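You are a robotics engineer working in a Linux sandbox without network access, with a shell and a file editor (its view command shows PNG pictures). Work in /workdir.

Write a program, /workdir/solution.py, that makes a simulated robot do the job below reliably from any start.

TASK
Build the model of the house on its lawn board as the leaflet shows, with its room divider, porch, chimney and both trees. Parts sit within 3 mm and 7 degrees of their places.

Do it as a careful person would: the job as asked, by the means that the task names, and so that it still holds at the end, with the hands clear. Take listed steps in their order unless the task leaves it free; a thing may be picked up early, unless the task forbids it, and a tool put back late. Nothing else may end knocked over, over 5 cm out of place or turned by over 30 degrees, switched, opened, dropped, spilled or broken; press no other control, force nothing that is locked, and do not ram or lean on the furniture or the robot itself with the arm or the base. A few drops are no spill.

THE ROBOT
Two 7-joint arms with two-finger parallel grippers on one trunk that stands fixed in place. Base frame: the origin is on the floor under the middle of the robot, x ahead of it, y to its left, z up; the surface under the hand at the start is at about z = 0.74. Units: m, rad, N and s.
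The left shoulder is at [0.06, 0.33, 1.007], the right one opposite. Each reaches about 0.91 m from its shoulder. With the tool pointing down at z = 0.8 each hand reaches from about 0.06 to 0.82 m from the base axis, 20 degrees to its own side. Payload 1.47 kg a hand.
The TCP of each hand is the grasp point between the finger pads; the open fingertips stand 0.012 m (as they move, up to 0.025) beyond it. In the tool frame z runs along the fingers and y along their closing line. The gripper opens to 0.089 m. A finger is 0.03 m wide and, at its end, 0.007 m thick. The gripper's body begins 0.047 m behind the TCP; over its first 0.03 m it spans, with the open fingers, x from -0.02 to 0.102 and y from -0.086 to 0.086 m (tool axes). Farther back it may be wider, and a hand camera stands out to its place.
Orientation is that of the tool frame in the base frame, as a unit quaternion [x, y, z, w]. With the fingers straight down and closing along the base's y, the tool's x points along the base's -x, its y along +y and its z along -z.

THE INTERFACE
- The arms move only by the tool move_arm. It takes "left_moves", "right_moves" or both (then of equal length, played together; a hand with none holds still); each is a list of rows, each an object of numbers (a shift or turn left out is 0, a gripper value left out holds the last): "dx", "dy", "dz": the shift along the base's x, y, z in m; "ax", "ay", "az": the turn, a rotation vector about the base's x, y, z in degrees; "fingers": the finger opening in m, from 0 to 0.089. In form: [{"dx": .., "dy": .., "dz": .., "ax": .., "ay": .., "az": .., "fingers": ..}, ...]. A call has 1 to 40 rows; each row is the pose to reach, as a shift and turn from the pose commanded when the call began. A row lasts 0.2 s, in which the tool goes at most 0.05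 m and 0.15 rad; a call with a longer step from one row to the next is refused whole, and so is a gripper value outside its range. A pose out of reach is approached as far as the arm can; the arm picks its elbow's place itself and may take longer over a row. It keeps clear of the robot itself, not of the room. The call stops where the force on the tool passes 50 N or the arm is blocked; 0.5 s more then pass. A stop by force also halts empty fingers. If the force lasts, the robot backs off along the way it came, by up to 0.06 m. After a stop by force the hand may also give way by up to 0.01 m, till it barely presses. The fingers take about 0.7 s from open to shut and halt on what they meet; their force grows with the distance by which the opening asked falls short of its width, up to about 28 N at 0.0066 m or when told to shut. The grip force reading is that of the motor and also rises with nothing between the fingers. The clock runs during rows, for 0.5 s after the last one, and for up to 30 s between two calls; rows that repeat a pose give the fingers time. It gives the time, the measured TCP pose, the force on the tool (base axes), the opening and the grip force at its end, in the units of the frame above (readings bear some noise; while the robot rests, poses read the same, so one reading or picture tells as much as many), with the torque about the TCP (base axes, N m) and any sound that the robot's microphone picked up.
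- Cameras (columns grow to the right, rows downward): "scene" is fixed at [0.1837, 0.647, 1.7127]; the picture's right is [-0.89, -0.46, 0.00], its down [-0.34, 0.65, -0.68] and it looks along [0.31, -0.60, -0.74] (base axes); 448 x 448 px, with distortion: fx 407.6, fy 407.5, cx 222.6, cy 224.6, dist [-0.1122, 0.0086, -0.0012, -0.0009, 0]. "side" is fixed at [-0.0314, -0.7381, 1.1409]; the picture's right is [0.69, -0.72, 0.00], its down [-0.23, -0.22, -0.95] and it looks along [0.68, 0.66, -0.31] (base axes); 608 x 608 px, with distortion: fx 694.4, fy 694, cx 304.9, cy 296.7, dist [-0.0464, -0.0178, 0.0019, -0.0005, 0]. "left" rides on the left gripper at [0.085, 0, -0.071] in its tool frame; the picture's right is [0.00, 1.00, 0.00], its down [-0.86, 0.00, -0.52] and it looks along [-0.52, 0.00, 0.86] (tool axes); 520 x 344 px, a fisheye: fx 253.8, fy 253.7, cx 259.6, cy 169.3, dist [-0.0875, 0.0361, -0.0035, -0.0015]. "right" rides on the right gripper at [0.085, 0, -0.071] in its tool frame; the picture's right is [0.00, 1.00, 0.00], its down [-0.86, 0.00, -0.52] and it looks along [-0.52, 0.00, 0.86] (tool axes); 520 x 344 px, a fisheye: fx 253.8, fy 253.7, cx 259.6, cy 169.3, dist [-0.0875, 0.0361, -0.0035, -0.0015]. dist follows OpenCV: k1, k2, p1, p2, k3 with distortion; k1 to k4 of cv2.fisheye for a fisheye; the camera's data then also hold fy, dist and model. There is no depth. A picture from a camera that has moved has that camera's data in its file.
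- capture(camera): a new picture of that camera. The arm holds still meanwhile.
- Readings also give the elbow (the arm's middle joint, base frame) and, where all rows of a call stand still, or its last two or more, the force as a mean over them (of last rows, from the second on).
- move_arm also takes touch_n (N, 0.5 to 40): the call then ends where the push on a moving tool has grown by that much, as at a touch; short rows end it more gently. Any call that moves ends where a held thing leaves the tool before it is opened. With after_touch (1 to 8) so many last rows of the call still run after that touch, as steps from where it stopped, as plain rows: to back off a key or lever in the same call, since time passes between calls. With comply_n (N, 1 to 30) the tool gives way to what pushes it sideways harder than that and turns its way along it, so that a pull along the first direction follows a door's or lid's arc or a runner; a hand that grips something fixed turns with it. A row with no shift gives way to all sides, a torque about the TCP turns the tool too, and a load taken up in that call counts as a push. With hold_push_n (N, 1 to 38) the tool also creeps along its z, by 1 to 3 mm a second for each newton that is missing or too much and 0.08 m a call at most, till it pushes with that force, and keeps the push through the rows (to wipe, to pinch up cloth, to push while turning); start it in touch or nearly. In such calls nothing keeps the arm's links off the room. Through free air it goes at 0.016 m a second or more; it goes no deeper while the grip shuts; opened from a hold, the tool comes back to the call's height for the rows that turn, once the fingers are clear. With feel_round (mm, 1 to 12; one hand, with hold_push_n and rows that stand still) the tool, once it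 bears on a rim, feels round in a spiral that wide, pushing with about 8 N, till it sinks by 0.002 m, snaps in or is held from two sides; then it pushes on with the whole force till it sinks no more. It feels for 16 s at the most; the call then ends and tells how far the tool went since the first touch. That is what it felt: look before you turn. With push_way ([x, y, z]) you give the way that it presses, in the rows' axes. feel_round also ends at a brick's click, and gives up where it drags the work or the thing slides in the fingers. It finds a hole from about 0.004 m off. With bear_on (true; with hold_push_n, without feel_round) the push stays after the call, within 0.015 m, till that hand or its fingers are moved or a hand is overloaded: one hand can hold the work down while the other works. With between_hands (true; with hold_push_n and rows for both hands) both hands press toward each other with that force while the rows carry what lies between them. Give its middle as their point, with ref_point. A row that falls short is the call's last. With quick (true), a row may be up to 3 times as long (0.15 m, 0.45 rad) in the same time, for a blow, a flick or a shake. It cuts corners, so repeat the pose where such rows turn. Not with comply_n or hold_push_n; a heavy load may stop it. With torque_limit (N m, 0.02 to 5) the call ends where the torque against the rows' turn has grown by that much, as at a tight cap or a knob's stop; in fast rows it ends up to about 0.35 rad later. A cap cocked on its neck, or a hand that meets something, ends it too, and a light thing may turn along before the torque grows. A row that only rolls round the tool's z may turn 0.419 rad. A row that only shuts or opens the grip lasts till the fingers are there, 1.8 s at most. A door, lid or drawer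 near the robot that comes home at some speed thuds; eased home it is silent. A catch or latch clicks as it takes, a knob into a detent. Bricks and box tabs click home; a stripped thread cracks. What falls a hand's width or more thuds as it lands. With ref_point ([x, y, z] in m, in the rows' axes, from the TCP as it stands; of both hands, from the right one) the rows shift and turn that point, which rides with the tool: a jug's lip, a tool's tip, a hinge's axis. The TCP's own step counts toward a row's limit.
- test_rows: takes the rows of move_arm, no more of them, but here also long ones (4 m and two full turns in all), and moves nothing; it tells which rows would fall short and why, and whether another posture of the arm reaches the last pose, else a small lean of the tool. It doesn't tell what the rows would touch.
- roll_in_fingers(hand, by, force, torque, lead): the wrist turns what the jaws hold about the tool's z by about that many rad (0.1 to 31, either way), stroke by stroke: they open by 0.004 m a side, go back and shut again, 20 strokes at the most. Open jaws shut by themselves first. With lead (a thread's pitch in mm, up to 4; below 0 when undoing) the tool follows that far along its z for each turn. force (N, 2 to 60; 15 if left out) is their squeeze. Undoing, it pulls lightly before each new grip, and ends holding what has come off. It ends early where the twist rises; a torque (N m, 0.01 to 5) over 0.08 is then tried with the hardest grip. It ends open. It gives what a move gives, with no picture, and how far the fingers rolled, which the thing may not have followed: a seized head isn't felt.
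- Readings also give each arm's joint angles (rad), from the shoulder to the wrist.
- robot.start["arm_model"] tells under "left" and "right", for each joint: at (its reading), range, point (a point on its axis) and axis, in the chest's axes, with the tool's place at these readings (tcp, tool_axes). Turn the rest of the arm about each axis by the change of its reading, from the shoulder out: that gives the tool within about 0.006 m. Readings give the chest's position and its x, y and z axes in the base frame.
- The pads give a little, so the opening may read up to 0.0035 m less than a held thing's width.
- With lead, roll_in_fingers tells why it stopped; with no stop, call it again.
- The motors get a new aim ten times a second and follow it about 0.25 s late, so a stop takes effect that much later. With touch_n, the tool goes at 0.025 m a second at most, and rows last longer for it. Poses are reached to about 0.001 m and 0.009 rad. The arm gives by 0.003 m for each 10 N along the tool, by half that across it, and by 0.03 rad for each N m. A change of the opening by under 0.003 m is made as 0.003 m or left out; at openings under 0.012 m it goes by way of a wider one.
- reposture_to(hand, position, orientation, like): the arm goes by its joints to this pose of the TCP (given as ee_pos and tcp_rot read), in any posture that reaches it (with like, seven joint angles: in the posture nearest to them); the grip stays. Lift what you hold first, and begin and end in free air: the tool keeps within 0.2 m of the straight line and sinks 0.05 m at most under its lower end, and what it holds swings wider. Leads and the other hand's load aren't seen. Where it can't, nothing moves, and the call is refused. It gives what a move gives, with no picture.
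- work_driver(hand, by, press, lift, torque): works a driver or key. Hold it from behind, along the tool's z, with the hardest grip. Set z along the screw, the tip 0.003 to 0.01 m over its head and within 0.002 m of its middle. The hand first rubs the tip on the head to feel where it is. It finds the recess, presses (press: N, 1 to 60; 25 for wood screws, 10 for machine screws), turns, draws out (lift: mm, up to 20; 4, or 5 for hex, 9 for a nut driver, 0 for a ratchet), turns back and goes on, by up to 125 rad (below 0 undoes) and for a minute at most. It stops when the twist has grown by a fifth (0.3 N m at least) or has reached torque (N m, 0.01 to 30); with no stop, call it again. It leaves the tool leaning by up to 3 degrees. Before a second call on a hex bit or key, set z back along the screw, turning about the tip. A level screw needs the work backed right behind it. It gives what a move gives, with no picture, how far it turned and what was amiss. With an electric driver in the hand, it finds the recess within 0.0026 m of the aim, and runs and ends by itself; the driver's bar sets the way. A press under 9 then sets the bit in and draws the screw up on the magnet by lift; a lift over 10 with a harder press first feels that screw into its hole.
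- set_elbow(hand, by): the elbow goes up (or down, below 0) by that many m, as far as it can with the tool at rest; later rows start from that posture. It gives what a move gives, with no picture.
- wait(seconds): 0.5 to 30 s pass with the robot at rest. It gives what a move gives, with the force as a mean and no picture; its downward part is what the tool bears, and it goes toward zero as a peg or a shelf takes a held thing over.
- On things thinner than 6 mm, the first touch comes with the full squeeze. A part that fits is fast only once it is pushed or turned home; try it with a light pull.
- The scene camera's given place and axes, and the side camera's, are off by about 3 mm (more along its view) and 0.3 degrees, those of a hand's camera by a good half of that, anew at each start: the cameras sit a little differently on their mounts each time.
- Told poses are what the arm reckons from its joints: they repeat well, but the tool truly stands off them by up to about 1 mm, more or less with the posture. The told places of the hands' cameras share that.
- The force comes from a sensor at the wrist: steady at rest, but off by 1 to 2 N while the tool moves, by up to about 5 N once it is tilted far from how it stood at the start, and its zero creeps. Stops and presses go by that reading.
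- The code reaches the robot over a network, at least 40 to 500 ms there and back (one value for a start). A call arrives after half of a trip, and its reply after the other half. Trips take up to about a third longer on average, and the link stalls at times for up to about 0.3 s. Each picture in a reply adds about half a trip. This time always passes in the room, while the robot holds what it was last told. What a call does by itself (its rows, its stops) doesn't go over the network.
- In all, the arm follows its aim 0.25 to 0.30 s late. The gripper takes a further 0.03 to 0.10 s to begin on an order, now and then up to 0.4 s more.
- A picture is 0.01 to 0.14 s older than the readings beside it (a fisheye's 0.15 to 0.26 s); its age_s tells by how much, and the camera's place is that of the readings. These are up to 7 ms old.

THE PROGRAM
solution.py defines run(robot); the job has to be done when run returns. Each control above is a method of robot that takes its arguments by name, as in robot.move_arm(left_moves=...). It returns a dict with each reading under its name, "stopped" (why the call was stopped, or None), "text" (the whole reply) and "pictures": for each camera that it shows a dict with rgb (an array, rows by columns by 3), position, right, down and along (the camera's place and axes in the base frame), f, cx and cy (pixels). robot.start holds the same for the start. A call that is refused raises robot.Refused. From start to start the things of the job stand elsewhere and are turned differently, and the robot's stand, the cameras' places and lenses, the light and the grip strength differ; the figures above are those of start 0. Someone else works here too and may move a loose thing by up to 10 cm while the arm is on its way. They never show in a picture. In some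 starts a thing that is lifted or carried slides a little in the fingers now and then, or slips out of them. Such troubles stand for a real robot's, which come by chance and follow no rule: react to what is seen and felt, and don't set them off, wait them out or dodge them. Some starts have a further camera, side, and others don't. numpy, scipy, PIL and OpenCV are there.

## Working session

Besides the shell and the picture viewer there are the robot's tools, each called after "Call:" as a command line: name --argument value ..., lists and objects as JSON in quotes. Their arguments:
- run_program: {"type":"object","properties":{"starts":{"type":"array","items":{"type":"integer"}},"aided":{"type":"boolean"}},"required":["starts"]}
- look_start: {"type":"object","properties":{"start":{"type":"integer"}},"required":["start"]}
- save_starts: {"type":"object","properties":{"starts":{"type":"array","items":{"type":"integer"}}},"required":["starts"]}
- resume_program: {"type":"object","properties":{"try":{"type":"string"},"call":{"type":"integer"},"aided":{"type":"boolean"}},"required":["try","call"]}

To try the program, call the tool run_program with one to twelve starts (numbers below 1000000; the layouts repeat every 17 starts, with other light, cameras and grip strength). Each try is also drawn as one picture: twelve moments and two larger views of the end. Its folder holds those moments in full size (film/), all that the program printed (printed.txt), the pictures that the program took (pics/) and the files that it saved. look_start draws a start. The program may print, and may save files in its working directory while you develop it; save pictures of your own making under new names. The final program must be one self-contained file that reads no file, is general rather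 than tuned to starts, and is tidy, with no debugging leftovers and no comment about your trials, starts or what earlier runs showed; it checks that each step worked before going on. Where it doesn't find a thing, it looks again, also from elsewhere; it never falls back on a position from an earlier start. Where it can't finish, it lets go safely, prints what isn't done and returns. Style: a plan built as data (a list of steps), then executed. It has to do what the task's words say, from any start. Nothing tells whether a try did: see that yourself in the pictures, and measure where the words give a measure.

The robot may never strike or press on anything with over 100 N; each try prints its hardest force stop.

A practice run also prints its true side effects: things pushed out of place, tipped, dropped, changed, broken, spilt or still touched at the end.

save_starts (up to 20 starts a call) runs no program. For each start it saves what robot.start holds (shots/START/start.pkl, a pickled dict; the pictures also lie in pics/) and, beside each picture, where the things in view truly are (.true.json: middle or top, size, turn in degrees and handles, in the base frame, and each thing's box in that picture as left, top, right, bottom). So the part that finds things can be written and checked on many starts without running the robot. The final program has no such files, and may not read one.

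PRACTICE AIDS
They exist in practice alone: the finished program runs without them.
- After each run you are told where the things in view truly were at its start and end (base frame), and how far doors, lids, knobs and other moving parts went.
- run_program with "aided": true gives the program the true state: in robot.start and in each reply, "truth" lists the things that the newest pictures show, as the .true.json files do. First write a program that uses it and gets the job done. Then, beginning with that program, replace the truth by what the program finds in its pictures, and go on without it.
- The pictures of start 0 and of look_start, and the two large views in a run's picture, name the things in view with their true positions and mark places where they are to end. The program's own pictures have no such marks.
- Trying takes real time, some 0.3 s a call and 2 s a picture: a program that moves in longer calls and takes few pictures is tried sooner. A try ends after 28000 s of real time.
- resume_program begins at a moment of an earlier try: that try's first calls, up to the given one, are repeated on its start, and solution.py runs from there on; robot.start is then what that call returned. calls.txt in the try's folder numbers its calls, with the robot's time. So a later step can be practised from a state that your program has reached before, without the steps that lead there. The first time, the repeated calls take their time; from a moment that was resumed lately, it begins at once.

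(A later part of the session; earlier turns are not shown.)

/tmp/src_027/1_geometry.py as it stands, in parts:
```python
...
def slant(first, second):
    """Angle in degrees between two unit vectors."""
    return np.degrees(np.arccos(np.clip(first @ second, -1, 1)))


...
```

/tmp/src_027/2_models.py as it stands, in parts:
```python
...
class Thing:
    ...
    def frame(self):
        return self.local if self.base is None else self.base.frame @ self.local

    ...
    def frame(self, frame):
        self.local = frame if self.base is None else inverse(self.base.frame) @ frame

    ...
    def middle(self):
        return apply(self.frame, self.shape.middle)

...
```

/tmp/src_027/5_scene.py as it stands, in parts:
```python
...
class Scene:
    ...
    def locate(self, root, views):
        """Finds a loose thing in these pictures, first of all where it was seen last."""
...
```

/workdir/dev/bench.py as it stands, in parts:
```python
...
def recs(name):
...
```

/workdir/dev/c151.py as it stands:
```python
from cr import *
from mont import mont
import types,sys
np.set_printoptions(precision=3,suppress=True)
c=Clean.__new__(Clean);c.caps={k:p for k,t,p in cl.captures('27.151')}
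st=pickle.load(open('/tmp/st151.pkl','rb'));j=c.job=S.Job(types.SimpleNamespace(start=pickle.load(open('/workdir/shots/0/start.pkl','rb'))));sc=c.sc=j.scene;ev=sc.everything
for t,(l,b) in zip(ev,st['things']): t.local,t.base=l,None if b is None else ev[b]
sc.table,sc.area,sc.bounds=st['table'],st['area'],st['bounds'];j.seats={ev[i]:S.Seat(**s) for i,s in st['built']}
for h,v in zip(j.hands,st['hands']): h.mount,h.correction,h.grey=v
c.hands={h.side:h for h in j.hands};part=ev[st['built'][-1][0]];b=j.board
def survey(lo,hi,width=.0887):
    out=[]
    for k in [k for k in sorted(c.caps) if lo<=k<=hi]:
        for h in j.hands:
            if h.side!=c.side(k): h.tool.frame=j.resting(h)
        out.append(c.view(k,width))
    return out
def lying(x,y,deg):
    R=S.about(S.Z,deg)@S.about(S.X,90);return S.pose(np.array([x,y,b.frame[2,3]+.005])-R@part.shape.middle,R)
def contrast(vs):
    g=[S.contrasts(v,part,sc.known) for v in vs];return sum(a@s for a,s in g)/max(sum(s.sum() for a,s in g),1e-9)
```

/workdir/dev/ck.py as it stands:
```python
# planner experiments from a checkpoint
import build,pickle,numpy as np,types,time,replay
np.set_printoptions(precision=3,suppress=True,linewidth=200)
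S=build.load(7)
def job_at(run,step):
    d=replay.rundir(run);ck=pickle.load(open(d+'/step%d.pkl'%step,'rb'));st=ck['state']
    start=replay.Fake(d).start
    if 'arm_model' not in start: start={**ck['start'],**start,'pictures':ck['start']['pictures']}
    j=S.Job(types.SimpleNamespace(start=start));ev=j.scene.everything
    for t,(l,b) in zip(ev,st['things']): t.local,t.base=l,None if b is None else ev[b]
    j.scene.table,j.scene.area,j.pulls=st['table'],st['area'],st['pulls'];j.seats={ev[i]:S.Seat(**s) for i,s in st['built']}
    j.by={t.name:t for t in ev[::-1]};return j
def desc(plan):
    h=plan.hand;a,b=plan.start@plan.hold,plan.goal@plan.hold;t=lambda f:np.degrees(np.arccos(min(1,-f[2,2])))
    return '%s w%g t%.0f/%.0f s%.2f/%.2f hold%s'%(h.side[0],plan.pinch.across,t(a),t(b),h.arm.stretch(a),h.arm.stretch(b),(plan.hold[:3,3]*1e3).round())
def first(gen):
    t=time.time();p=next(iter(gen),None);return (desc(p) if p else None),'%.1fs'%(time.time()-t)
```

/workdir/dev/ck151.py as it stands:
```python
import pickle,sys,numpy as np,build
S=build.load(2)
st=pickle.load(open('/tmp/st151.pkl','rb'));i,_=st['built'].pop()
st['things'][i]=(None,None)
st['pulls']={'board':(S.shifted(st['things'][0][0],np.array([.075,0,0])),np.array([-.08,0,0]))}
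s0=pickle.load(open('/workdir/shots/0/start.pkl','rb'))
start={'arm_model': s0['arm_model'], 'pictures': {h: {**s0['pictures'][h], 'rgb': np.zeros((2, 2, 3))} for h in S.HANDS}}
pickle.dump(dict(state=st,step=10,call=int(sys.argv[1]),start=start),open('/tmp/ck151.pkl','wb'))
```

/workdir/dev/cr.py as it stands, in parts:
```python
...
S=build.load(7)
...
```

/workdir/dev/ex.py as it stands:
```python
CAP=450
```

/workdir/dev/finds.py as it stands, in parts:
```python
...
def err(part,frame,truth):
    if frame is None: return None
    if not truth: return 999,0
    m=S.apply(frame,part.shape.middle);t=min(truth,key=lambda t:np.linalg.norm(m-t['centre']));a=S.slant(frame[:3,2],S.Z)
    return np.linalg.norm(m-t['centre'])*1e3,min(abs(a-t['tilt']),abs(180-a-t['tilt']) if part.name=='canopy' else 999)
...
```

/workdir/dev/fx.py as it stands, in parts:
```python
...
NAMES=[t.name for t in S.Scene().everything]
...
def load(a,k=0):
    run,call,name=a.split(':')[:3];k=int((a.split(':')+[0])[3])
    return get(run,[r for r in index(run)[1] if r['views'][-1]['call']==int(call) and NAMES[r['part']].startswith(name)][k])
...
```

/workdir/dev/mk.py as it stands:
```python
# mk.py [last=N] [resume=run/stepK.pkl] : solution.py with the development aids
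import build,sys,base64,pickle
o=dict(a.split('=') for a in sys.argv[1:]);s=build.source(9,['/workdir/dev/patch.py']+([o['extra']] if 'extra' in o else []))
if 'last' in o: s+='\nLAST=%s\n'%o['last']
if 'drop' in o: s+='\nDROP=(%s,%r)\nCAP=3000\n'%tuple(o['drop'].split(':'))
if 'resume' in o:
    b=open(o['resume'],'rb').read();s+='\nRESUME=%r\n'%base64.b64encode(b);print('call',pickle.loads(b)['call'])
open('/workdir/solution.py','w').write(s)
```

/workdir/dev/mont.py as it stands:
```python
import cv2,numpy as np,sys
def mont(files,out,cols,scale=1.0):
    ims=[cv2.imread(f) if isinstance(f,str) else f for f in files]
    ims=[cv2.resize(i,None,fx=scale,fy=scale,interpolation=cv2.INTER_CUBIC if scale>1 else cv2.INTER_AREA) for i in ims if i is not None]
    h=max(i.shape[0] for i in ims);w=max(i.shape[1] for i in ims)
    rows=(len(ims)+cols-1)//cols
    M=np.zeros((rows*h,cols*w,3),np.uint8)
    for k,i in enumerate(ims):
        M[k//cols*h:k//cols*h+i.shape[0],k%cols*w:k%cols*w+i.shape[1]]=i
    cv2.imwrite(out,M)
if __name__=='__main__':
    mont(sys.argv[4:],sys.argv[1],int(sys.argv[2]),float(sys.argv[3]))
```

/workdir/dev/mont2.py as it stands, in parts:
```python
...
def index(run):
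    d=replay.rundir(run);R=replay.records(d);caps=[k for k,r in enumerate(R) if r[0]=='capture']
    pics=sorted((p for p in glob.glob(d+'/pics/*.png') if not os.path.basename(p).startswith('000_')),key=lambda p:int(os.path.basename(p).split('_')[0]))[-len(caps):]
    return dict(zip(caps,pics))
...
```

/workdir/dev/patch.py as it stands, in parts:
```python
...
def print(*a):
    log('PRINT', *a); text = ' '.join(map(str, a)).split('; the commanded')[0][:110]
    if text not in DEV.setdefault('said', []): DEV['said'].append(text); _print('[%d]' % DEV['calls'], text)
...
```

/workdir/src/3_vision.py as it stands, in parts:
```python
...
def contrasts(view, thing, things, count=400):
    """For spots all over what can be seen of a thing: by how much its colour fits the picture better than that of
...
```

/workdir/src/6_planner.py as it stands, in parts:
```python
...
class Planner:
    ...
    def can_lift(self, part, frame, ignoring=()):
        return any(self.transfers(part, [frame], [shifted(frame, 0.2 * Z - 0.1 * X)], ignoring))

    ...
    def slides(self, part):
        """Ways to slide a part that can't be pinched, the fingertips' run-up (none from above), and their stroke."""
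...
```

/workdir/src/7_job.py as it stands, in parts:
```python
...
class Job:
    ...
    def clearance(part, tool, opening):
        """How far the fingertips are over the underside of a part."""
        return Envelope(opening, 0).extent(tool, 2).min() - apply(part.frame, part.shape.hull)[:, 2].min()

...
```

```bash
cd /workdir; sed -n 225,399p src/3_vision.py
```

```text
            weights = worth / (1 + ((offsets - slopes @ step) / width) ** 2) ** 2
            step = np.linalg.solve(slopes.T @ (slopes * weights[:, None]) + stiffness,
                                   slopes.T @ (weights * offsets) - stiffness @ change)
        change += step
        for member, frame in starts.items():
            for freedom, share in zip(freedoms, change.reshape(-1, 6)):
                frame = freedom.moved(frame, share) if member in freedom.members else frame
            member.frame = frame
    agree = distinct & (np.abs(offsets - slopes @ step) < 1.3) & (worth > 0.15)
    owners = np.repeat([movers.index(thing) for _, thing in pairs], [len(edges[0]) for edges in found])
    return {thing: np.array([agree[owners == k].sum(), distinct[owners == k].sum()]) for k, thing in enumerate(movers)}


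def contrasts(view, thing, things, count=400):
    """For spots all over what can be seen of a thing: by how much its colour fits the picture better than that of
    what is behind it, from -1 to 1, and what share of its outline each stands for."""
    shape, frame = thing.shape, thing.frame
    sight = apply(frame, shape.points[:count]) - view.origin
    shares = -np.sum(unit(sight) * (shape.normals[:count] @ frame[:3, :3].T), axis=1)
    sight, kinds, shares = (each[shares > 0] for each in (sight, shape.point_colours[:count], shares))
    depth, behind, _ = view.cast(unit(sight), [other for other in things if other is not thing])
    pixels = view.project(view.origin + sight)
    colours = view.colours(pixels[None])[0]
    seen = view.shows(pixels) & (depth > np.linalg.norm(sight, axis=1) - 0.5 * MM)
    return view.likeness(colours, kinds, 1.2) - view.likeness(colours, behind, 1.2), seen * shares / shares.sum()


def support(thing, views, things):
    """How well the pictures bear out a thing, by its edges and its colours; one edge point counts about 1."""
    total = 0
    for view in views:
        offsets, worth, distinct = find_edges(view, thing, things, 2, shade=1.2)[2:]
        total += distinct @ (2 * worth * np.exp(-offsets ** 2 / 2) - 0.6)
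        total += 100 * np.dot(*contrasts(view, thing, things))
    return total


def see_through(thing, views, things):
    """The largest share of a thing's outline in which a picture shows what should be behind it."""
    return max(shares @ (gains < -0.4) for gains, shares in (contrasts(view, thing, things) for view in views))


def visible(view, points, things):
    sight = points - view.origin
    free = view.cast(unit(sight), things)[0] > np.linalg.norm(sight, axis=1) - 1.5 * MM
    return free & view.shows(view.project(points))


def colour_match(group, views, things, count=200):
    """The share of a group's visible surface that has the right colour, and its size in pixels."""
    right = size = 0
    for view, thing in itertools.product(views, group):
        shape, frame = thing.shape, thing.frame
        points, normals = apply(frame, shape.points[:count]), shape.normals[:count] @ frame[:3, :3].T
        sight = view.origin - points
        pixels = np.maximum(np.sum(sight * normals, axis=1), 0) / np.linalg.norm(sight, axis=1) ** 3 \
            * shape.area / count * view.focal[0] ** 2 * visible(view, points, [*group, *things])
        right += pixels @ view.likeness(view.colours(view.project(points)[None])[0], shape.point_colours[:count])
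        size += pixels.sum()
    return right / max(size, 1), size


class Evidence:
    """How much better a group of things would explain a picture, within some bounds, than the rest of the model."""

    def __init__(self, view, others, bounds):
        self.view = view
        self.rays, valid, likeness, brightness = view.maps()
        depth, colour, _ = view.cast(self.rays.reshape(-1, 3), others)
        self.depth, colour = depth.reshape(valid.shape), colour.reshape(valid.shape)
        spots = (view.origin + self.rays * self.depth[..., None])[..., :2]
        self.inside = np.all((spots > bounds[0]) & (spots < bounds[1] + 0.03), axis=-1)
        outline = cv2.morphologyEx(colour.astype(np.int16), cv2.MORPH_GRADIENT, np.ones((3, 3), np.uint8)) > 0
        expected = np.take_along_axis(likeness, colour[..., None], axis=2)
        gain = likeness - np.maximum(expected, 0.35)
        paving = (colour == WHITE) * max(np.quantile(np.append(brightness[colour == WHITE], 0), 0.75), 0)
        gleam = np.minimum(brightness - paving, cv2.morphologyEx(brightness, cv2.MORPH_TOPHAT, np.ones((10, 10))))
        gain[(gleam > 0.12) & (likeness[..., WHITE] > 0.3) & np.isin(colour, (TABLE_COLOUR, WHITE)), WHITE] = 0.65
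        doubtful = outline | (spots[..., 0] < bounds[0, 0])
        self.gain = np.where(doubtful[..., None], np.minimum(gain, 0), gain) * (valid & (colour != BLACK))[..., None]

    def seeds(self, colour):
        """Origins and directions of the rays to the cells that have this colour and are unexplained."""
        cells = cv2.erode((self.gain[..., colour] > 0.3).astype(np.uint8), np.ones((2, 2), np.uint8))
        rays = self.rays[(cells > 0) & self.inside]
        return np.hstack([np.tile(self.view.origin, (len(rays), 1)), rays])

    def score(self, points, normals, colours, areas):
        """The gain, in pixels, from surface points of several trial poses."""
        view = self.view
        sight = view.origin - points
        distance = np.linalg.norm(sight, axis=-1)
        cells = np.floor((view.project(points) + 0.5) / COARSE).astype(int)
        column, row = (np.clip(cells[..., k], 0, self.depth.shape[1 - k] - 1) for k in (0, 1))
        seen = (column == cells[..., 0]) & (row == cells[..., 1]) & (distance < self.depth[row, column] + 0.006)
        pixels = np.maximum(np.sum(sight * normals, axis=-1), 0) / distance ** 3 * areas * view.focal[0] ** 2
        return np.sum(self.gain[row, column, colours] * pixels * seen, axis=-1)


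class Search:
    """Looks for a group of things by their colours, trying many poses of the first of them."""

    def __init__(self, group, views, things, bounds):
        self.bounds, self.random = bounds, np.random.default_rng(int(views[-1].image.sum()))
        self.evidence = [Evidence(view, [thing for thing in things if thing not in group], bounds) for view in views]
        self.places = [np.eye(4) if thing is group[0] else inverse(group[0].frame) @ thing.frame for thing in group]
        count = 150 if len(group) == 1 else 80
        parts = [(apply(place, shape.points[:count]), shape.normals[:count] @ place[:3, :3].T,
                  shape.point_colours[:count], np.full(count, shape.area / count))
                 for place, shape in zip(self.places, (thing.shape for thing in group))]
        self.points, self.normals, self.colours, self.areas = map(np.concatenate, zip(*parts))
        self.middle, self.is_round = group[0].shape.middle, TURNS_ALIKE.get(group[0].name, 2) > 2
        self.odds = group[0].odds
        self.axis = np.outer((0, 2), self.middle)

    def above(self, height):
        """The same search, by the upper part of the thing alone."""
        search, keep = copy(self), self.points[:, 2] > height
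        for name in ("points", "normals", "colours", "areas"):
            setattr(search, name, getattr(self, name)[keep])
        return search

    def rate(self, frames):
        """The gain, in pixels, at each of these poses."""
        rotations = np.swapaxes(frames[:, :3, :3], 1, 2)
        points, normals = self.points @ rotations + frames[:, None, :3, 3], self.normals @ rotations
        return np.sum([each.score(points, normals, self.colours, self.areas) for each in self.evidence], axis=0)

    def guesses(self, rests, count=4000):
        """Poses, turned and slid from resting ones, that cover a pixel of one of the group's main colours."""
        shares = np.bincount(self.colours, self.areas * (self.colours != SOIL))
        colours, found = np.flatnonzero(shares > 0.4 * shares.max()), [np.zeros((0, 4, 4))]
        for colour in colours:
            seeds = np.vstack([each.seeds(colour) for each in self.evidence])
            if len(seeds):
                seeds, frames, points = (self.random.choice(each, count // len(colours))
                                         for each in (seeds, rests, self.points[self.colours == colour]))
                frames[:, :3, :3] = turn(self.random.uniform(0, 2 * np.pi, (len(frames), 1)) * Z) @ frames[:, :3, :3]
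                points = np.einsum("nij,nj->ni", frames[:, :3, :3], points)
                reach = (points[:, 2] + frames[:, 2, 3] - seeds[:, 2]) / seeds[:, 5]
                frames[:, :2, 3] = (seeds[:, :3] + reach[:, None] * seeds[:, 3:] - points)[:, :2]
                found.append(frames)
        return np.concatenate(found)

    def best(self, frames, count):
        """The few of these poses that gain most, within the bounds, unlike each other and spread out; best first."""
        middles = frames[:, :3, :3] @ self.middle + frames[:, :3, 3]
        inside = np.all((middles[:, :2] > self.bounds[0]) & (middles[:, :2] < self.bounds[1]), axis=1)
        frames, middles, chosen = frames[inside], middles[inside], []
        gains = self.rate(frames) if len(frames) else np.zeros(0)
        for k in np.argsort(-np.minimum(gains, gains * self.odds(middles)))[:2000]:
            rivals = [other for other in chosen if np.linalg.norm(middles[other] - middles[k]) < 0.06]
            if len(chosen) < count and len(rivals) < count / 2 \
                    and all(self.differ(*frames[[k, other]]) for other in rivals):
                chosen.append(k)
        return frames[chosen]

    def differ(self, first, second):
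        """Whether two poses are unlike, whichever way the thing is turned round its own axis."""
        return np.abs(apply(first, self.axis) - apply(second, self.axis)).max() > 0.012 \
            or not self.is_round and abs(first[:3, 0] @ second[:3, 0]) < 0.92

    def improve(self, frames, shift, tilt, keep=12, rounds=7, tries=30):
        """Lets the best few poses climb by ever smaller random steps; best first."""
        best, spread = self.best(frames, keep), np.r_[np.array(shift) * MM, np.radians(tilt)]
        for size in np.geomspace(1, 0.12, rounds) if len(best) else ():
            steps = self.random.normal(size=(len(best) * tries, 6)) * spread * size
            steps[::tries] = 0
            trials = np.repeat(best, tries, axis=0)
            middles = trials[:, :3, :3] @ self.middle + trials[:, :3, 3] + steps[:, :3]
            trials[:, :3, :3] = turn(steps[:, 3:]) @ trials[:, :3, :3]
            trials[:, :3, 3] = middles - trials[:, :3, :3] @ self.middle
            gains = self.rate(trials).reshape(len(best), tries)
            best = trials.reshape(len(best), tries, 4, 4)[np.arange(len(best)), gains.argmax(axis=1)]
        return self.best(best, keep)
```

```bash
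cd /workdir/dev; export OMP_NUM_THREADS=1 OPENBLAS_NUM_THREADS=1; cat > x.py <<'EOF'
from c151 import *
import time
print(sc.bounds, sc.area, b.frame[:3,3], sc.table)
w=[t for t in sc.parts if t.name=='doorway wall'][0];print('wall',w.frame[:3,3],w.frame[:3,0])
ang=np.degrees(np.arctan2(b.frame[1,0],b.frame[0,0]));print('board ang',ang)
for x in (.615,.617,.619,.621):
  for deg in (0,180):
    part.base=None;part.frame=lying(x,.057,deg+ang+90)
    j.planner.tried.clear()
    cloud=sc.cloud(without=[part]);t=time.time()
    room=j.planner.room(part,part.frame,cloud)
    cl_=j.planner.can_lift(part,part.frame)
    out=[]
    for way,run,st in S.itertools.islice(j.planner.slides(part),1):
        out.append(((way*1e3).round(),run,st[0].side,'tilt %.0f'%S.slant(st[1][:3,2],-S.Z),(st[1][:3,3]*1e3).round(),'clear %.1f'%(1e3*j.clearance(part,st[1],0))))
    print(x,deg,'room %.1f'%(room*1e3),cl_,out,'%.0fs'%(time.time()-t),flush=True)
EOF
python3 x.py
```

```text
[[ 0.518 -0.663]
 [ 0.882  0.655]] [[ 0.518 -0.553]
 [ 0.833  0.545]] [ 0.656 -0.003  0.762] 0.7393316646882198
wall [ 0.63  -0.003  0.754] [-0.014 -1.     0.002]
board ang -90.79543163414327
0.615 0 room 6.9 False [(array([  3., 200.,  -0.]), 0.006, 'left', 'tilt 14', array([595.,  12., 792.]), 'clear 2.3')] 20s
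0.615 180 room 6.9 False [(array([  3., 200.,  -0.]), 0.006, 'left', 'tilt 14', array([596.,  12., 792.]), 'clear 2.3')] 20s
0.617 0 room 4.9 False [(array([  3., 200.,  -0.]), 0.006, 'left', 'tilt 14', array([597.,  12., 792.]), 'clear 2.3')] 20s
0.617 180 room 4.9 False [(array([  3., 200.,  -0.]), 0.006, 'left', 'tilt 14', array([598.,  12., 792.]), 'clear 2.3')] 20s
0.619 0 room 2.9 False [(array([  3., 200.,  -0.]), 0.006, 'left', 'tilt 14', array([599.,  12., 792.]), 'clear 2.3')] 20s
0.619 180 room 2.9 False [(array([  3., 200.,  -0.]), 0.006, 'left', 'tilt 14', array([600.,  12., 792.]), 'clear 2.3')] 19s
0.621 0 room 1.0 False [(array([  3., 200.,  -0.]), 0.006, 'left', 'tilt 14', array([601.,  12., 792.]), 'clear 2.3')] 25s
0.621 180 room 1.0 False [(array([  3., 200.,  -0.]), 0.006, 'left', 'tilt 14', array([602.,  12., 792.]), 'clear 2.3')] 19s
```

```bash
cd /workdir/dev; cat finds.py; echo ------; cat fx.py; echo ------; cat case.py; echo -----; cat lg.sh; ls -la ../runs/028_start151; cat ../runs/028_start151/log.txt | cut -c1-220 | head -30
```

```text
# finds.py [pattern]: the current locate on saved cases
import build,pickle,glob,sys,time,numpy as np,os,cv2
from mont import mont
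np.set_printoptions(precision=0,suppress=True,linewidth=200)
S=build.load(5)
TRUE={'board':'lawn board','divider':'room divider','gable':'gable wall','door':'model door','column':'porch column','fir':'model fir','maple':'model maple','chimney':'model chimney','canopy':'porch canopy','roof':'model roof'}
def load(f):
    r=pickle.load(open(f,'rb'));sc=S.Scene();ev=sc.everything;sc.table=r['table']
    for t,(l,b) in zip(ev,r['things']): t.local,t.base=l,None if b is None else ev[b]
    if 'bounds' in r: sc.bounds=r['bounds']
    else:
        st=pickle.load(open('/workdir/runs/014_start%s/step1.pkl'%os.path.basename(f).split('_')[0].split('.')[1],'rb'))['state'];sc.bounds=st['area']+[(0,-.11),(0,.11)];sc.bounds[0,0]=st['things'][0][0][0,3]-.214;sc.bounds[1,0]=max(st['area'][1,0],st['things'][0][0][0,3]+.18)
    views=[]
    for d in r['views']:
        v=S.View.__new__(S.View);v.__dict__.update(d);v.image=d['image'].astype(np.float32);v._maps=None;v.table=sc.table
        v.grippers=[t for f,w in d['hands'] for t in (S.Thing('fingers',S.finger_shape(round(w,3)),f),S.Thing('body',S.gripper_shade(round(w,3)),f))];views.append(v)
    part=ev[r['part']]
    truth=[t for v in views for t in v.truth if t['name']==TRUE.get(part.name,part.name)]
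    truth=[t for t in truth if all(np.linalg.norm(o.middle-t['centre'])>.008 for o in sc.known if o is not part and o.name==part.name)]
    return r,sc,part,views,truth
def err(part,frame,truth):
    if frame is None: return None
    if not truth: return 999,0
    m=S.apply(frame,part.shape.middle);t=min(truth,key=lambda t:np.linalg.norm(m-t['centre']));a=S.slant(frame[:3,2],S.Z)
    return np.linalg.norm(m-t['centre'])*1e3,min(abs(a-t['tilt']),abs(180-a-t['tilt']) if part.name=='canopy' else 999)
def crop(part,views,c,label,size=250):
    v=min(views,key=lambda v:np.linalg.norm(c-v.origin)*(1+np.linalg.norm(v.project(c)-v.centre)/200)*(3-2*S.visible(v,(c+.01*S.Z)[None],[])[0]));px=v.project(c)
    r=int(max(30,(part.shape.radius+.03)*254/np.linalg.norm(c-v.origin)))
    im=cv2.getRectSubPix(np.clip(255*(v.image[...,::-1]/255)**.7,0,255).astype(np.uint8),(2*r,2*r),tuple(map(float,px)));s=size/(2*r);im=cv2.resize(im,(size,size),interpolation=cv2.INTER_CUBIC)
    if part.local is not None:
        for q in v.project(S.apply(part.frame,part.shape.hull[::max(1,len(part.shape.hull)//16)])): cv2.circle(im,tuple(((q-px+r)*s).astype(int)),2,(0,255,255),-1)
    im=im[::-1,::-1].copy();cv2.putText(im,label,(3,14),0,.45,(0,0,255),1);return im
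if __name__=='__main__':
    fs=sorted(f for p in sys.argv[2:] for f in glob.glob('/workdir/data/finds/'+p));k,n=map(int,sys.argv[1].split('/'));E=[];T=[]
    for f in fs[k::n]:
        r,sc,part,views,truth=load(f);t=time.time();ok=sc.locate(part,views);T.append(time.time()-t);name=os.path.basename(f)[:-4]
        new,old=err(part,part.local if ok else None,truth),err(part,r['old'],truth);E.append([*(old or (np.nan,)*2),*(new or (np.nan,)*2)])
        bad=lambda e:(e is None and bool(truth)) or (e is not None and (e[0]>5 or e[1]>5))
        if bad(new) or bad(old): print('BAD ' if bad(new) else 'ok  ',name,len(views),'old',old and np.array(old),'new',new and np.array(new),'tilt',truth and truth[0]['tilt'],flush=True)
        if bad(new): cv2.imwrite('/tmp/bad_%s.png'%name,crop(part,views,np.array(truth[0]['centre']) if truth else part.middle,name))
    print(len(E),'median',np.nanmedian(E,axis=0).round(1).tolist(),'time %.1f max %.1f'%(np.mean(T),max(T)))
------
# fx.py run.start:call:name ... : re-runs recorded locates; picture in view/a.png
import pickle,glob,os,sys,cv2,numpy as np,replay,functools,time
import finds
from finds import S,err,crop,mont
@functools.lru_cache(4)
def index(run):
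    d=replay.rundir(run);R=replay.records(d);caps=[k for k,r in enumerate(R) if r[0]=='capture']
    pics=sorted((p for p in glob.glob(d+'/pics/*.png') if not os.path.basename(p).startswith('000_')),key=lambda p:int(os.path.basename(p).split('_')[0]))[-len(caps):]
    f=open(d+'/finds.pkl','rb') if os.path.exists(d+'/finds.pkl') else None;recs=[]
    while True:
        try: recs.append(pickle.load(f))
        except Exception: break
    return dict(zip(caps,pics)),recs
NAMES=[t.name for t in S.Scene().everything]
def get(run,r):
    pics=index(run)[0];r=dict(r,views=[dict(v,image=cv2.imread(pics[v['call']])[...,::-1]) for v in r['views']])
    f='/tmp/fx_%d.pkl'%os.getpid();pickle.dump(r,open(f,'wb'));return finds.load(f)
def load(a,k=0):
    run,call,name=a.split(':')[:3];k=int((a.split(':')+[0])[3])
    return get(run,[r for r in index(run)[1] if r['views'][-1]['call']==int(call) and NAMES[r['part']].startswith(name)][k])
if __name__=='__main__':
    ims=[]
    for n in sys.argv[1:]:
        r,sc,part,views,truth=load(n);W=[];m=sc.measure
        def measure(root,views):
            x=m(root,views);e=err(root,root.frame,truth);W.append('%d/%d c%.2f%s(%.0f,%.0f)'%(*x,S.colour_match(sc.group(root),views,sc.known)[0],'p' if root.name not in sc.stands and sc.is_propped(root) else '',*e));return x
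        sc.measure=measure;ok=sc.locate(part,views);print(n,' '.join(W),'=>',ok and np.round(err(part,part.local,truth)),{(tuple(np.round(t['centre'],3).tolist()),t['tilt']) for t in truth})
        if not ok: part.local=None;ims.append(crop(part,views,np.array(truth[0]['centre']),n,300));continue
        c=part.middle;v=min(views,key=lambda v:np.linalg.norm(c-v.origin)*(1+np.linalg.norm(v.project(c)-v.centre)/200))
        ims.append(replay.draw(S,v,[part],sc.known,part,300,pad=20))
    mont(ims,'/workdir/view/a.png',5)
------
# cases of loose parts saved by choose()
import build,pickle,glob,sys,types,time,numpy as np,cv2,replay,os
from ck import S,desc,first
from mont import mont
def load(a):
    run,call=a.split(':');d=replay.rundir(run);c=pickle.load(open(d+'/case%s.pkl'%call,'rb'));st=c['state']
    j=S.Job(types.SimpleNamespace(start={**replay.records(d)[0][2],**c['start']}));ev=j.scene.everything
    for t,(l,b) in zip(ev,st['things']): t.local,t.base=l,None if b is None else ev[b]
    j.scene.table,j.scene.area,j.pulls=st['table'],st['area'],st['pulls'];j.seats={ev[i]:S.Seat(**s) for i,s in st['built']}
    j.by={t.name:t for t in ev[::-1]};return j,ev[c['part']],c['goal'],c
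def picture(a,part,size=300):
    run,call=a.split(':');d=replay.rundir(run);R=replay.records(d);caps=[k for k,r in enumerate(R) if r[0]=='capture']
    pics=sorted((p for p in glob.glob(d+'/pics/*.png') if not os.path.basename(p).startswith('000_')),key=lambda p:int(os.path.basename(p).split('_')[0]))[-len(caps):]
    best=None
    for k,p in [(k,p) for k,p in zip(caps,pics) if k<=int(call)][-4:]:
        pic=dict(R[k][2]['pictures'][R[k][1]['camera']]);pic['rgb']=cv2.imread(p)[...,::-1];v=S.View(pic,np.eye(4));px=v.project(part.middle)
        sc=np.linalg.norm(part.middle-v.origin)*(1+np.linalg.norm(px-v.centre)/150)
        if best is None or sc<best[0]: best=sc,v,px
    _,v,px=best;r=int(max(45,(part.shape.radius+.05)*254/np.linalg.norm(part.middle-v.origin)))
    im=cv2.getRectSubPix(np.clip(255*(v.image[...,::-1]/255)**.7,0,255).astype(np.uint8),(2*r,2*r),tuple(map(float,px)));s=size/(2*r);im=cv2.resize(im,(size,size),interpolation=cv2.INTER_CUBIC)
    for q in v.project(S.apply(part.frame,part.shape.hull[::max(1,len(part.shape.hull)//16)])): cv2.circle(im,tuple(((q-px+r)*s).astype(int)),2,(0,255,255),-1)
    im=im[::-1,::-1].copy();cv2.putText(im,a+' '+part.name,(3,14),0,.5,(0,0,255),1);return im
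def listing(runs):
    return ['%d.%s:%d'%(int(d.split('/')[-1][:3]),d.split('start')[1],k) for r in runs for d in sorted(glob.glob('/workdir/runs/%s'%r)) for k in sorted(int(f.split('case')[-1][:-4]) for f in glob.glob(d+'/case*.pkl'))]
if __name__=='__main__':
    ims=[]
    for a in sys.argv[1:]:
        j,part,goal,c=load(a);ims.append(picture(a,part));t=min(c['truth'],key=lambda t:np.linalg.norm(t['centre']-part.middle),default=None)
        print(a,part.name,(part.middle*1e3).round(),'tilt %.0f'%S.slant(part.frame[:3,2],S.Z),'true',t and ((part.middle-t['centre'])*1e3).round(),t and t['tilt'])
    mont(ims,'/workdir/view/a.png',5)
-----
#!/bin/bash
# lg.sh run.start from to [all]
d=$(ls -d /workdir/runs/$(printf %03d ${1%.*})_start${1#*.})
awk -v a=$2 -v b=$3 '$1>=a && $1<=b' $d/log.txt | { if [ -z "$4" ]; then grep -v "  move\|  repo\|   fit\|inhand\|locate \(board\|rack\|holder\) . views True\|locate .* 8 views True.*\] \['[0-9/.]*'\] "; else cat; fi; } | sed "s/ \+/ /g; s/'0\/0.00',\? \?//g; s/'//g; s/\[ /[/g" | cut -c1-${W:-190} | uniq -f2
total 1396
drwxr-xr-x   4 agent agent    4096 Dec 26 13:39 .
drwxr-xr-x 135 agent agent    4096 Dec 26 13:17 ..
-rw-r--r--   1 agent agent   11897 Jan  1  1970 calls.txt
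drwxr-xr-x   2 agent agent    4096 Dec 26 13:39 film
-rw-r--r--   1 agent agent 1222629 Jan  1  1970 film.png
-rw-r--r--   1 agent agent     211 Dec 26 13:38 log.txt
drwxr-xr-x   2 agent agent    4096 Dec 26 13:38 pics
-rw-r--r--   1 agent agent      19 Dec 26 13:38 printed.txt
-rw-r--r--   1 agent agent    9296 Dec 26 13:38 rec.pkl
-rw-r--r--   1 agent agent  147071 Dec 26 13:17 solution.py
-rw-r--r--   1 agent agent    7976 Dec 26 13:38 step10.pkl
 563  1184 STEP 10 build column  real 1 cpu 2
 564  1184   move r by [ 0.   0.  23.8] err [  0.    0.  -23.8   0.    0.    0. ] F [0.6, 0.8, 0.1] w12.0 
 564  1184 PRINT dev time cap
 564  1184 END real 1 cpu 2
```

```bash
cd /workdir/dev; ls ../data/finds | wc -l; ls ../data/finds | sed 's/.*_//' | sort | uniq -c; cat build.py; python3 - <<'EOF'
import glob,pickle,os
from collections import Counter
import fx
for d in sorted(glob.glob('/workdir/runs/*/finds.pkl')):
    f=open(d,'rb');recs=[]
    while True:
        try: recs.append(pickle.load(f))
        except Exception: break
    n=sum(fx.NAMES[r['part']]=='column' for r in recs)
    if n: print(d.split('/')[-2],n,end='; ')
EOF
```

```text
270
      4 canopy.pkl
      1 chimney.pkl
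      2 column.pkl
      4 divider.pkl
      4 door.pkl
      1 doorway.pkl
     16 gable.pkl
    180 locate.pkl
     56 search.pkl
      2 window.pkl
import glob,sys,os
def source(upto=9,extra=()):
    return ''.join(open(f).read() for f in sorted(glob.glob(os.environ.get('SRC','/workdir/src')+'/[0-9]_*.py')) if int(f.split('/')[-1][0])<=upto)+''.join('\n\n'+open(f).read() for f in extra)
def load(upto=9):
    import types
    m=types.ModuleType('sol');sys.modules['sol']=m
    open('/tmp/sol_%d.py'%upto,'w').write(source(upto))
    exec(compile(source(upto),'/tmp/sol_%d.py'%upto,'exec'),m.__dict__);return m
if __name__=='__main__':
    open('/workdir/solution.py','w').write(source(9,sys.argv[1:]))
018_start2 12; 018_start3 4; 019_start102 7; 019_start104 7; 019_start108 17; 019_start109 3; 019_start112 14; 020_start117 1; 020_start119 4; 020_start120 34; 020_start122 5; 020_start124 14; 021_start131 4; 021_start135 6; 021_start136 9; 021_start137 6; 
```

```bash
cd /workdir/dev; export OMP_NUM_THREADS=1 OPENBLAS_NUM_THREADS=1; cat > colreg.py <<'EOF'
# colreg.py out.pkl : re-runs all recorded column locates
import glob,pickle,sys,time,numpy as np,fx
from finds import S,err
out=[]
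for d in sorted(glob.glob('/workdir/runs/0[12]*/finds.pkl')):
    name=d.split('/')[-2];run='%d.%s'%(int(name[:3]),name.split('start')[1])
    if int(name[:3])<19: continue
    for r in fx.index(run)[1]:
        if fx.NAMES[r['part']]!='column': continue
        r,sc,part,views,truth=fx.get(run,r);W=[];w=sc.weigh
        def weigh(root,views):
            x=w(root,views)
            if x[0]>0:
                g=[S.contrasts(v,root,sc.known) for v in views];c=sum(a@s for a,s in g)/max(sum(s.sum() for a,s in g),1e-9)
                W.append((*x,c,*err(root,root.frame,truth),S.slant(root.frame[:3,2],S.Z),root.middle[2]))
            return x
        sc.weigh=weigh;t=time.time();ok=sc.locate(part,views)
        out.append(dict(case='%s:%d'%(run,views[-1].call),n=len(views),truth=bool(truth),err=err(part,part.local,truth) if ok else None,W=W,t=time.time()-t))
        pickle.dump(out,open(sys.argv[1],'wb'))
EOF
(SRC=/tmp/src_027 python3 colreg.py /tmp/col_old.pkl > /tmp/col_old.txt 2>&1 &) ; sleep 3; timeout 560 python3 colreg.py /tmp/col_new.pkl; cat /tmp/col_old.txt; python3 - <<'EOF'
import pickle,numpy as np
a,b=(pickle.load(open('/tmp/col_%s.pkl'%k,'rb')) for k in ('old','new'));print(len(a),len(b))
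bad=lambda r:(r['err'] is None and r['truth']) or (r['err'] is not None and (r['err'][0]>5 or r['err'][1]>8))
for x,y in zip(a,b):
    if bad(x) or bad(y): print(x['case'],x['n'],x['truth'],x['err'] and np.round(x['err']),y['err'] and np.round(y['err']))
EOF
```

```text
131 131
19.108:430 8 True [1044.   90.] [1044.   90.]
19.108:432 1 True [790.   0.] None
19.108:452 8 True [1045.   90.] [1037.   90.]
19.108:455 1 True [742.   0.] [742.   0.]
19.108:457 1 True [742.   0.] [742.   0.]
19.108:459 1 True [742.   0.] [742.   0.]
19.108:487 8 True [790.   0.] [1033.   90.]
19.108:489 1 True None None
19.108:509 8 True [791.   0.] [1046.   90.]
19.108:512 1 True [818.   0.] [818.   0.]
19.108:514 1 True [817.   0.] [817.   0.]
19.108:520 1 True [933.   5.] [933.   5.]
19.108:522 1 True [829.   1.] [829.   1.]
19.108:522 1 True [829.   1.] [829.   1.]
19.108:524 1 True None None
19.108:526 1 True [818.   0.] [818.   0.]
19.108:528 1 True [814.   0.] [814.   0.]
19.112:295 8 True [371.   0.] [358.   0.]
19.112:297 1 True None None
19.112:299 1 True None None
19.112:302 1 True [428.   1.] [428.   1.]
19.112:325 8 True [345.   4.] [360.   0.]
19.112:327 1 True None None
19.112:329 1 True None None
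19.112:349 8 True [360.   0.] [1. 0.]
19.112:352 1 True None None
19.112:358 1 True None None
19.112:381 8 True [358.   0.] [3. 0.]
19.112:383 1 True None None
19.112:403 8 True [360.   0.] [360.   0.]
19.112:406 1 True [439.   0.] [439.   0.]
20.122:371 8 True [349.  90.] [349.  90.]
20.122:382 1 True [361.  90.] [361.  90.]
20.122:396 1 True [472.  90.] [472.  90.]
20.122:410 1 True [471.  90.] [471.  90.]
20.122:435 8 True [480.  90.] [479.  90.]
21.135:397 8 True [7. 0.] [1. 0.]
21.136:437 1 True None None
21.136:447 1 True None None
21.136:486 16 True [43. 91.] [1. 4.]
21.136:563 1 True None None
```

```bash
cd /workdir/dev; python3 - <<'EOF'
import pickle,numpy as np
b=pickle.load(open('/tmp/col_new.pkl','rb'))
np.set_printoptions(precision=2,suppress=True,linewidth=200)
good=[(w[2],w[0],w[5],w[6],r['n'],r['case']) for r in b for w in r['W'] if w[3]<4 and w[4]<8]
badw=[(w[2],w[0],w[5],w[6],r['n'],r['case'],w[3]) for r in b for w in r['W'] if w[3]>25]
print(len(good),len(badw))
print('good contrast quantiles',np.quantile([g[0] for g in good],[0,.05,.1,.25,.5,.75,1]))
print('bad contrast quantiles',np.quantile([g[0] for g in badw],[0,.25,.5,.75,.9,.95,1]))
seen=set()
for g in sorted(good):
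    if g[5] not in seen and g[0]<.2: seen.add(g[5]);print('good c%.2f w%.0f tilt%.0f z%.3f n%d %s'%g)
seen=set()
for g in sorted(badw,reverse=True)[:60]:
    if g[5] not in seen: seen.add(g[5]);print('bad c%.2f w%.0f tilt%.0f z%.3f n%d %s e%.0f'%g)
EOF
```

```text
277 519
good contrast quantiles [-0.13 -0.12 -0.1  -0.07 -0.03  0.49  0.83]
bad contrast quantiles [-0.11  0.02  0.05  0.09  0.16  0.34  0.79]
good c-0.13 w33 tilt90 z0.744 n1 20.120:894
good c-0.13 w32 tilt90 z0.744 n1 20.120:663
good c-0.13 w28 tilt90 z0.744 n1 20.120:578
good c-0.13 w36 tilt90 z0.744 n1 20.120:729
good c-0.13 w28 tilt90 z0.744 n1 20.120:630
good c-0.12 w17 tilt90 z0.744 n1 20.120:875
good c-0.12 w71 tilt90 z0.744 n1 20.120:927
good c-0.12 w29 tilt90 z0.744 n1 20.120:712
good c-0.12 w28 tilt90 z0.744 n1 20.120:844
good c-0.12 w86 tilt90 z0.744 n1 20.120:597
good c-0.12 w21 tilt90 z0.744 n1 20.120:842
good c-0.10 w25 tilt90 z0.744 n1 20.120:696
good c-0.10 w23 tilt90 z0.744 n1 20.120:710
good c-0.10 w15 tilt90 z0.745 n1 20.124:513
good c-0.10 w30 tilt90 z0.744 n1 20.120:745
good c-0.10 w80 tilt90 z0.744 n1 20.120:828
good c-0.10 w16 tilt90 z0.745 n1 20.124:491
good c-0.09 w17 tilt90 z0.744 n1 20.120:743
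good c-0.09 w97 tilt90 z0.744 n1 20.120:580
good c-0.09 w27 tilt90 z0.744 n1 20.120:762
good c-0.09 w57 tilt90 z0.744 n1 20.120:646
good c-0.09 w26 tilt90 z0.744 n1 20.120:613
good c-0.08 w19 tilt90 z0.744 n1 20.120:778
good c-0.08 w37 tilt90 z0.744 n1 20.120:877
good c-0.08 w33 tilt90 z0.744 n1 20.120:861
good c-0.08 w42 tilt90 z0.744 n1 20.120:679
good c-0.08 w16 tilt90 z0.745 n1 20.124:457
good c-0.08 w16 tilt90 z0.744 n1 20.120:611
good c-0.08 w29 tilt90 z0.744 n1 20.120:811
good c-0.07 w31 tilt90 z0.745 n1 20.124:501
good c-0.07 w59 tilt90 z0.744 n1 20.120:795
good c-0.07 w29 tilt90 z0.746 n8 19.112:349
good c-0.07 w99 tilt90 z0.744 n8 20.120:568
good c-0.07 w59 tilt90 z0.744 n1 20.120:910
good c-0.07 w30 tilt90 z0.745 n8 19.112:403
good c-0.06 w34 tilt90 z0.745 n8 19.112:295
good c-0.06 w38 tilt90 z0.745 n1 20.124:423
good c-0.06 w17 tilt90 z0.744 n1 20.120:776
good c-0.06 w24 tilt90 z0.744 n1 20.120:644
good c-0.06 w38 tilt90 z0.745 n8 19.112:325
good c-0.06 w38 tilt90 z0.745 n1 21.137:388
good c-0.06 w26 tilt90 z0.746 n8 19.112:381
good c-0.06 w11 tilt90 z0.745 n1 19.104:468
good c-0.06 w15 tilt90 z0.744 n1 20.120:677
good c-0.05 w82 tilt90 z0.745 n1 20.124:476
good c-0.05 w75 tilt90 z0.745 n1 20.124:459
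good c-0.05 w31 tilt90 z0.745 n1 21.137:393
good c-0.04 w56 tilt90 z0.745 n1 20.124:425
good c-0.04 w30 tilt90 z0.744 n1 20.120:908
good c-0.04 w72 tilt90 z0.745 n1 20.124:442
good c-0.04 w94 tilt90 z0.745 n1 19.104:463
good c-0.03 w19 tilt90 z0.744 n1 20.120:809
good c-0.03 w56 tilt90 z0.745 n1 20.124:515
good c-0.03 w35 tilt90 z0.745 n1 20.124:408
good c-0.01 w61 tilt90 z0.745 n1 19.104:470
good c-0.01 w50 tilt90 z0.745 n1 21.137:395
good c0.04 w10 tilt1 z0.784 n1 21.136:561
good c0.06 w134 tilt0 z0.773 n8 20.117:459
good c0.17 w35 tilt0 z0.790 n8 21.131:354
good c0.19 w16 tilt0 z0.773 n1 20.119:333
good c0.20 w30 tilt2 z0.788 n16 21.136:605
bad c0.79 w5 tilt0 z0.789 n1 19.102:532 e29
bad c0.71 w2 tilt144 z0.778 n1 21.136:563 e25
bad c0.67 w2 tilt0 z0.790 n1 21.135:407 e26
bad c0.49 w15 tilt4 z0.791 n1 19.112:406 e444
bad c0.45 w17 tilt90 z0.746 n1 19.109:330 e32
bad c0.42 w11 tilt4 z0.830 n1 21.131:364 e39
bad c0.40 w6 tilt90 z0.745 n8 19.104:441 e648
bad c0.39 w4 tilt23 z0.805 n1 19.112:358 e518
bad c0.34 w4 tilt90 z0.746 n8 19.109:325 e542
bad c0.27 w4 tilt146 z0.835 n8 21.131:354 e46
bad c0.25 w5 tilt41 z0.885 n1 19.112:297 e506
bad c0.24 w2 tilt40 z0.768 n1 20.122:396 e458
bad c0.24 w2 tilt90 z0.746 n1 19.112:329 e564
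bad c0.23 w13 tilt0 z0.772 n8 20.122:435 e447
bad c0.19 w3 tilt90 z0.746 n1 19.112:327 e554
bad c0.16 w18 tilt46 z0.765 n8 20.122:371 e509
```

```bash
cd /workdir/dev; echo "CAP=1500" > ex.py; python3 ck151.py 562; python3 mk.py resume=/tmp/ck151.pkl last=10 extra=ex.py; grep -n "t1" patch.py
```

```text
call 562
31:            if DEV['t'] - DEV.setdefault('t1', DEV['t']) > globals().get('CAP', 1500): raise SystemExit('dev time cap')
```

Call:
resume_program --try "027_start151" --call 562 --aided true

```text
start 151: the program ran to its end; ended at 1505 s after 131 calls; force stops 0; side effects: none; picture: runs/029_start151/film.png
truly, at the start (base frame, m): room divider middle [0.602, 0.258, 0.784], turned -69.0 degrees; doorway wall middle [0.643, 0.274, 0.788], turned -69.0 degrees; window wall middle [0.684, 0.29, 0.788], turned -69.0 degrees; gable wall middle [0.725, 0.305, 0.806], turned -69.0 degrees; gable wall middle [0.767, 0.321, 0.806], turned -69.0 degrees; model door middle [0.599, -0.267, 0.777], turned -95.0 degrees; porch column middle [0.594, -0.323, 0.782], turned -95.0 degrees; porch column middle [0.589, -0.379, 0.782], turned -95.0 degrees; model fir middle [0.57, 0.044, 0.755], turned -15.0 degrees; model maple middle [0.535, -0.077, 0.772], turned -176.0 degrees; model chimney middle [0.644, -0.384, 0.818], turned -95.0 degrees; porch canopy middle [0.569, -0.069, 0.745], turned -78.0 degrees; model roof middle [0.763, -0.301, 0.771], turned -91.0 degrees; small parts holder middle [0.622, -0.325, 0.749], turned -95.0 degrees; lawn board middle [0.73, 0.0, 0.75], turned -90.0 degrees; wall holder middle [0.684, 0.29, 0.749], turned -69.0 degrees
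truly, at the end (base frame, m): room divider middle [0.681, 0.032, 0.786], turned -1.0 degrees; doorway wall middle [0.629, -0.002, 0.79], turned -91.0 degrees; window wall middle [0.731, -0.004, 0.79], turned -91.0 degrees; gable wall middle [0.679, -0.084, 0.808], turned -1.0 degrees; gable wall middle [0.682, 0.078, 0.808], turned -1.0 degrees; model door middle [0.63, -0.002, 0.779], turned -91.0 degrees; porch column middle [0.613, 0.049, 0.792], turned -173.0 degrees; porch column middle [0.589, -0.382, 0.782], turned -95.0 degrees; model fir middle [0.612, 0.449, 0.755], turned 58.0 degrees; model maple middle [0.652, -0.275, 0.782], turned 166.0 degrees; model chimney middle [0.645, -0.386, 0.818], turned -94.0 degrees; porch canopy middle [0.6, -0.491, 0.745], turned -120.0 degrees; model roof middle [0.763, -0.301, 0.771], turned -91.0 degrees
[586] column: it has moved
[593] column: there was no way to take it from where it lay
[694] dev time cap
```

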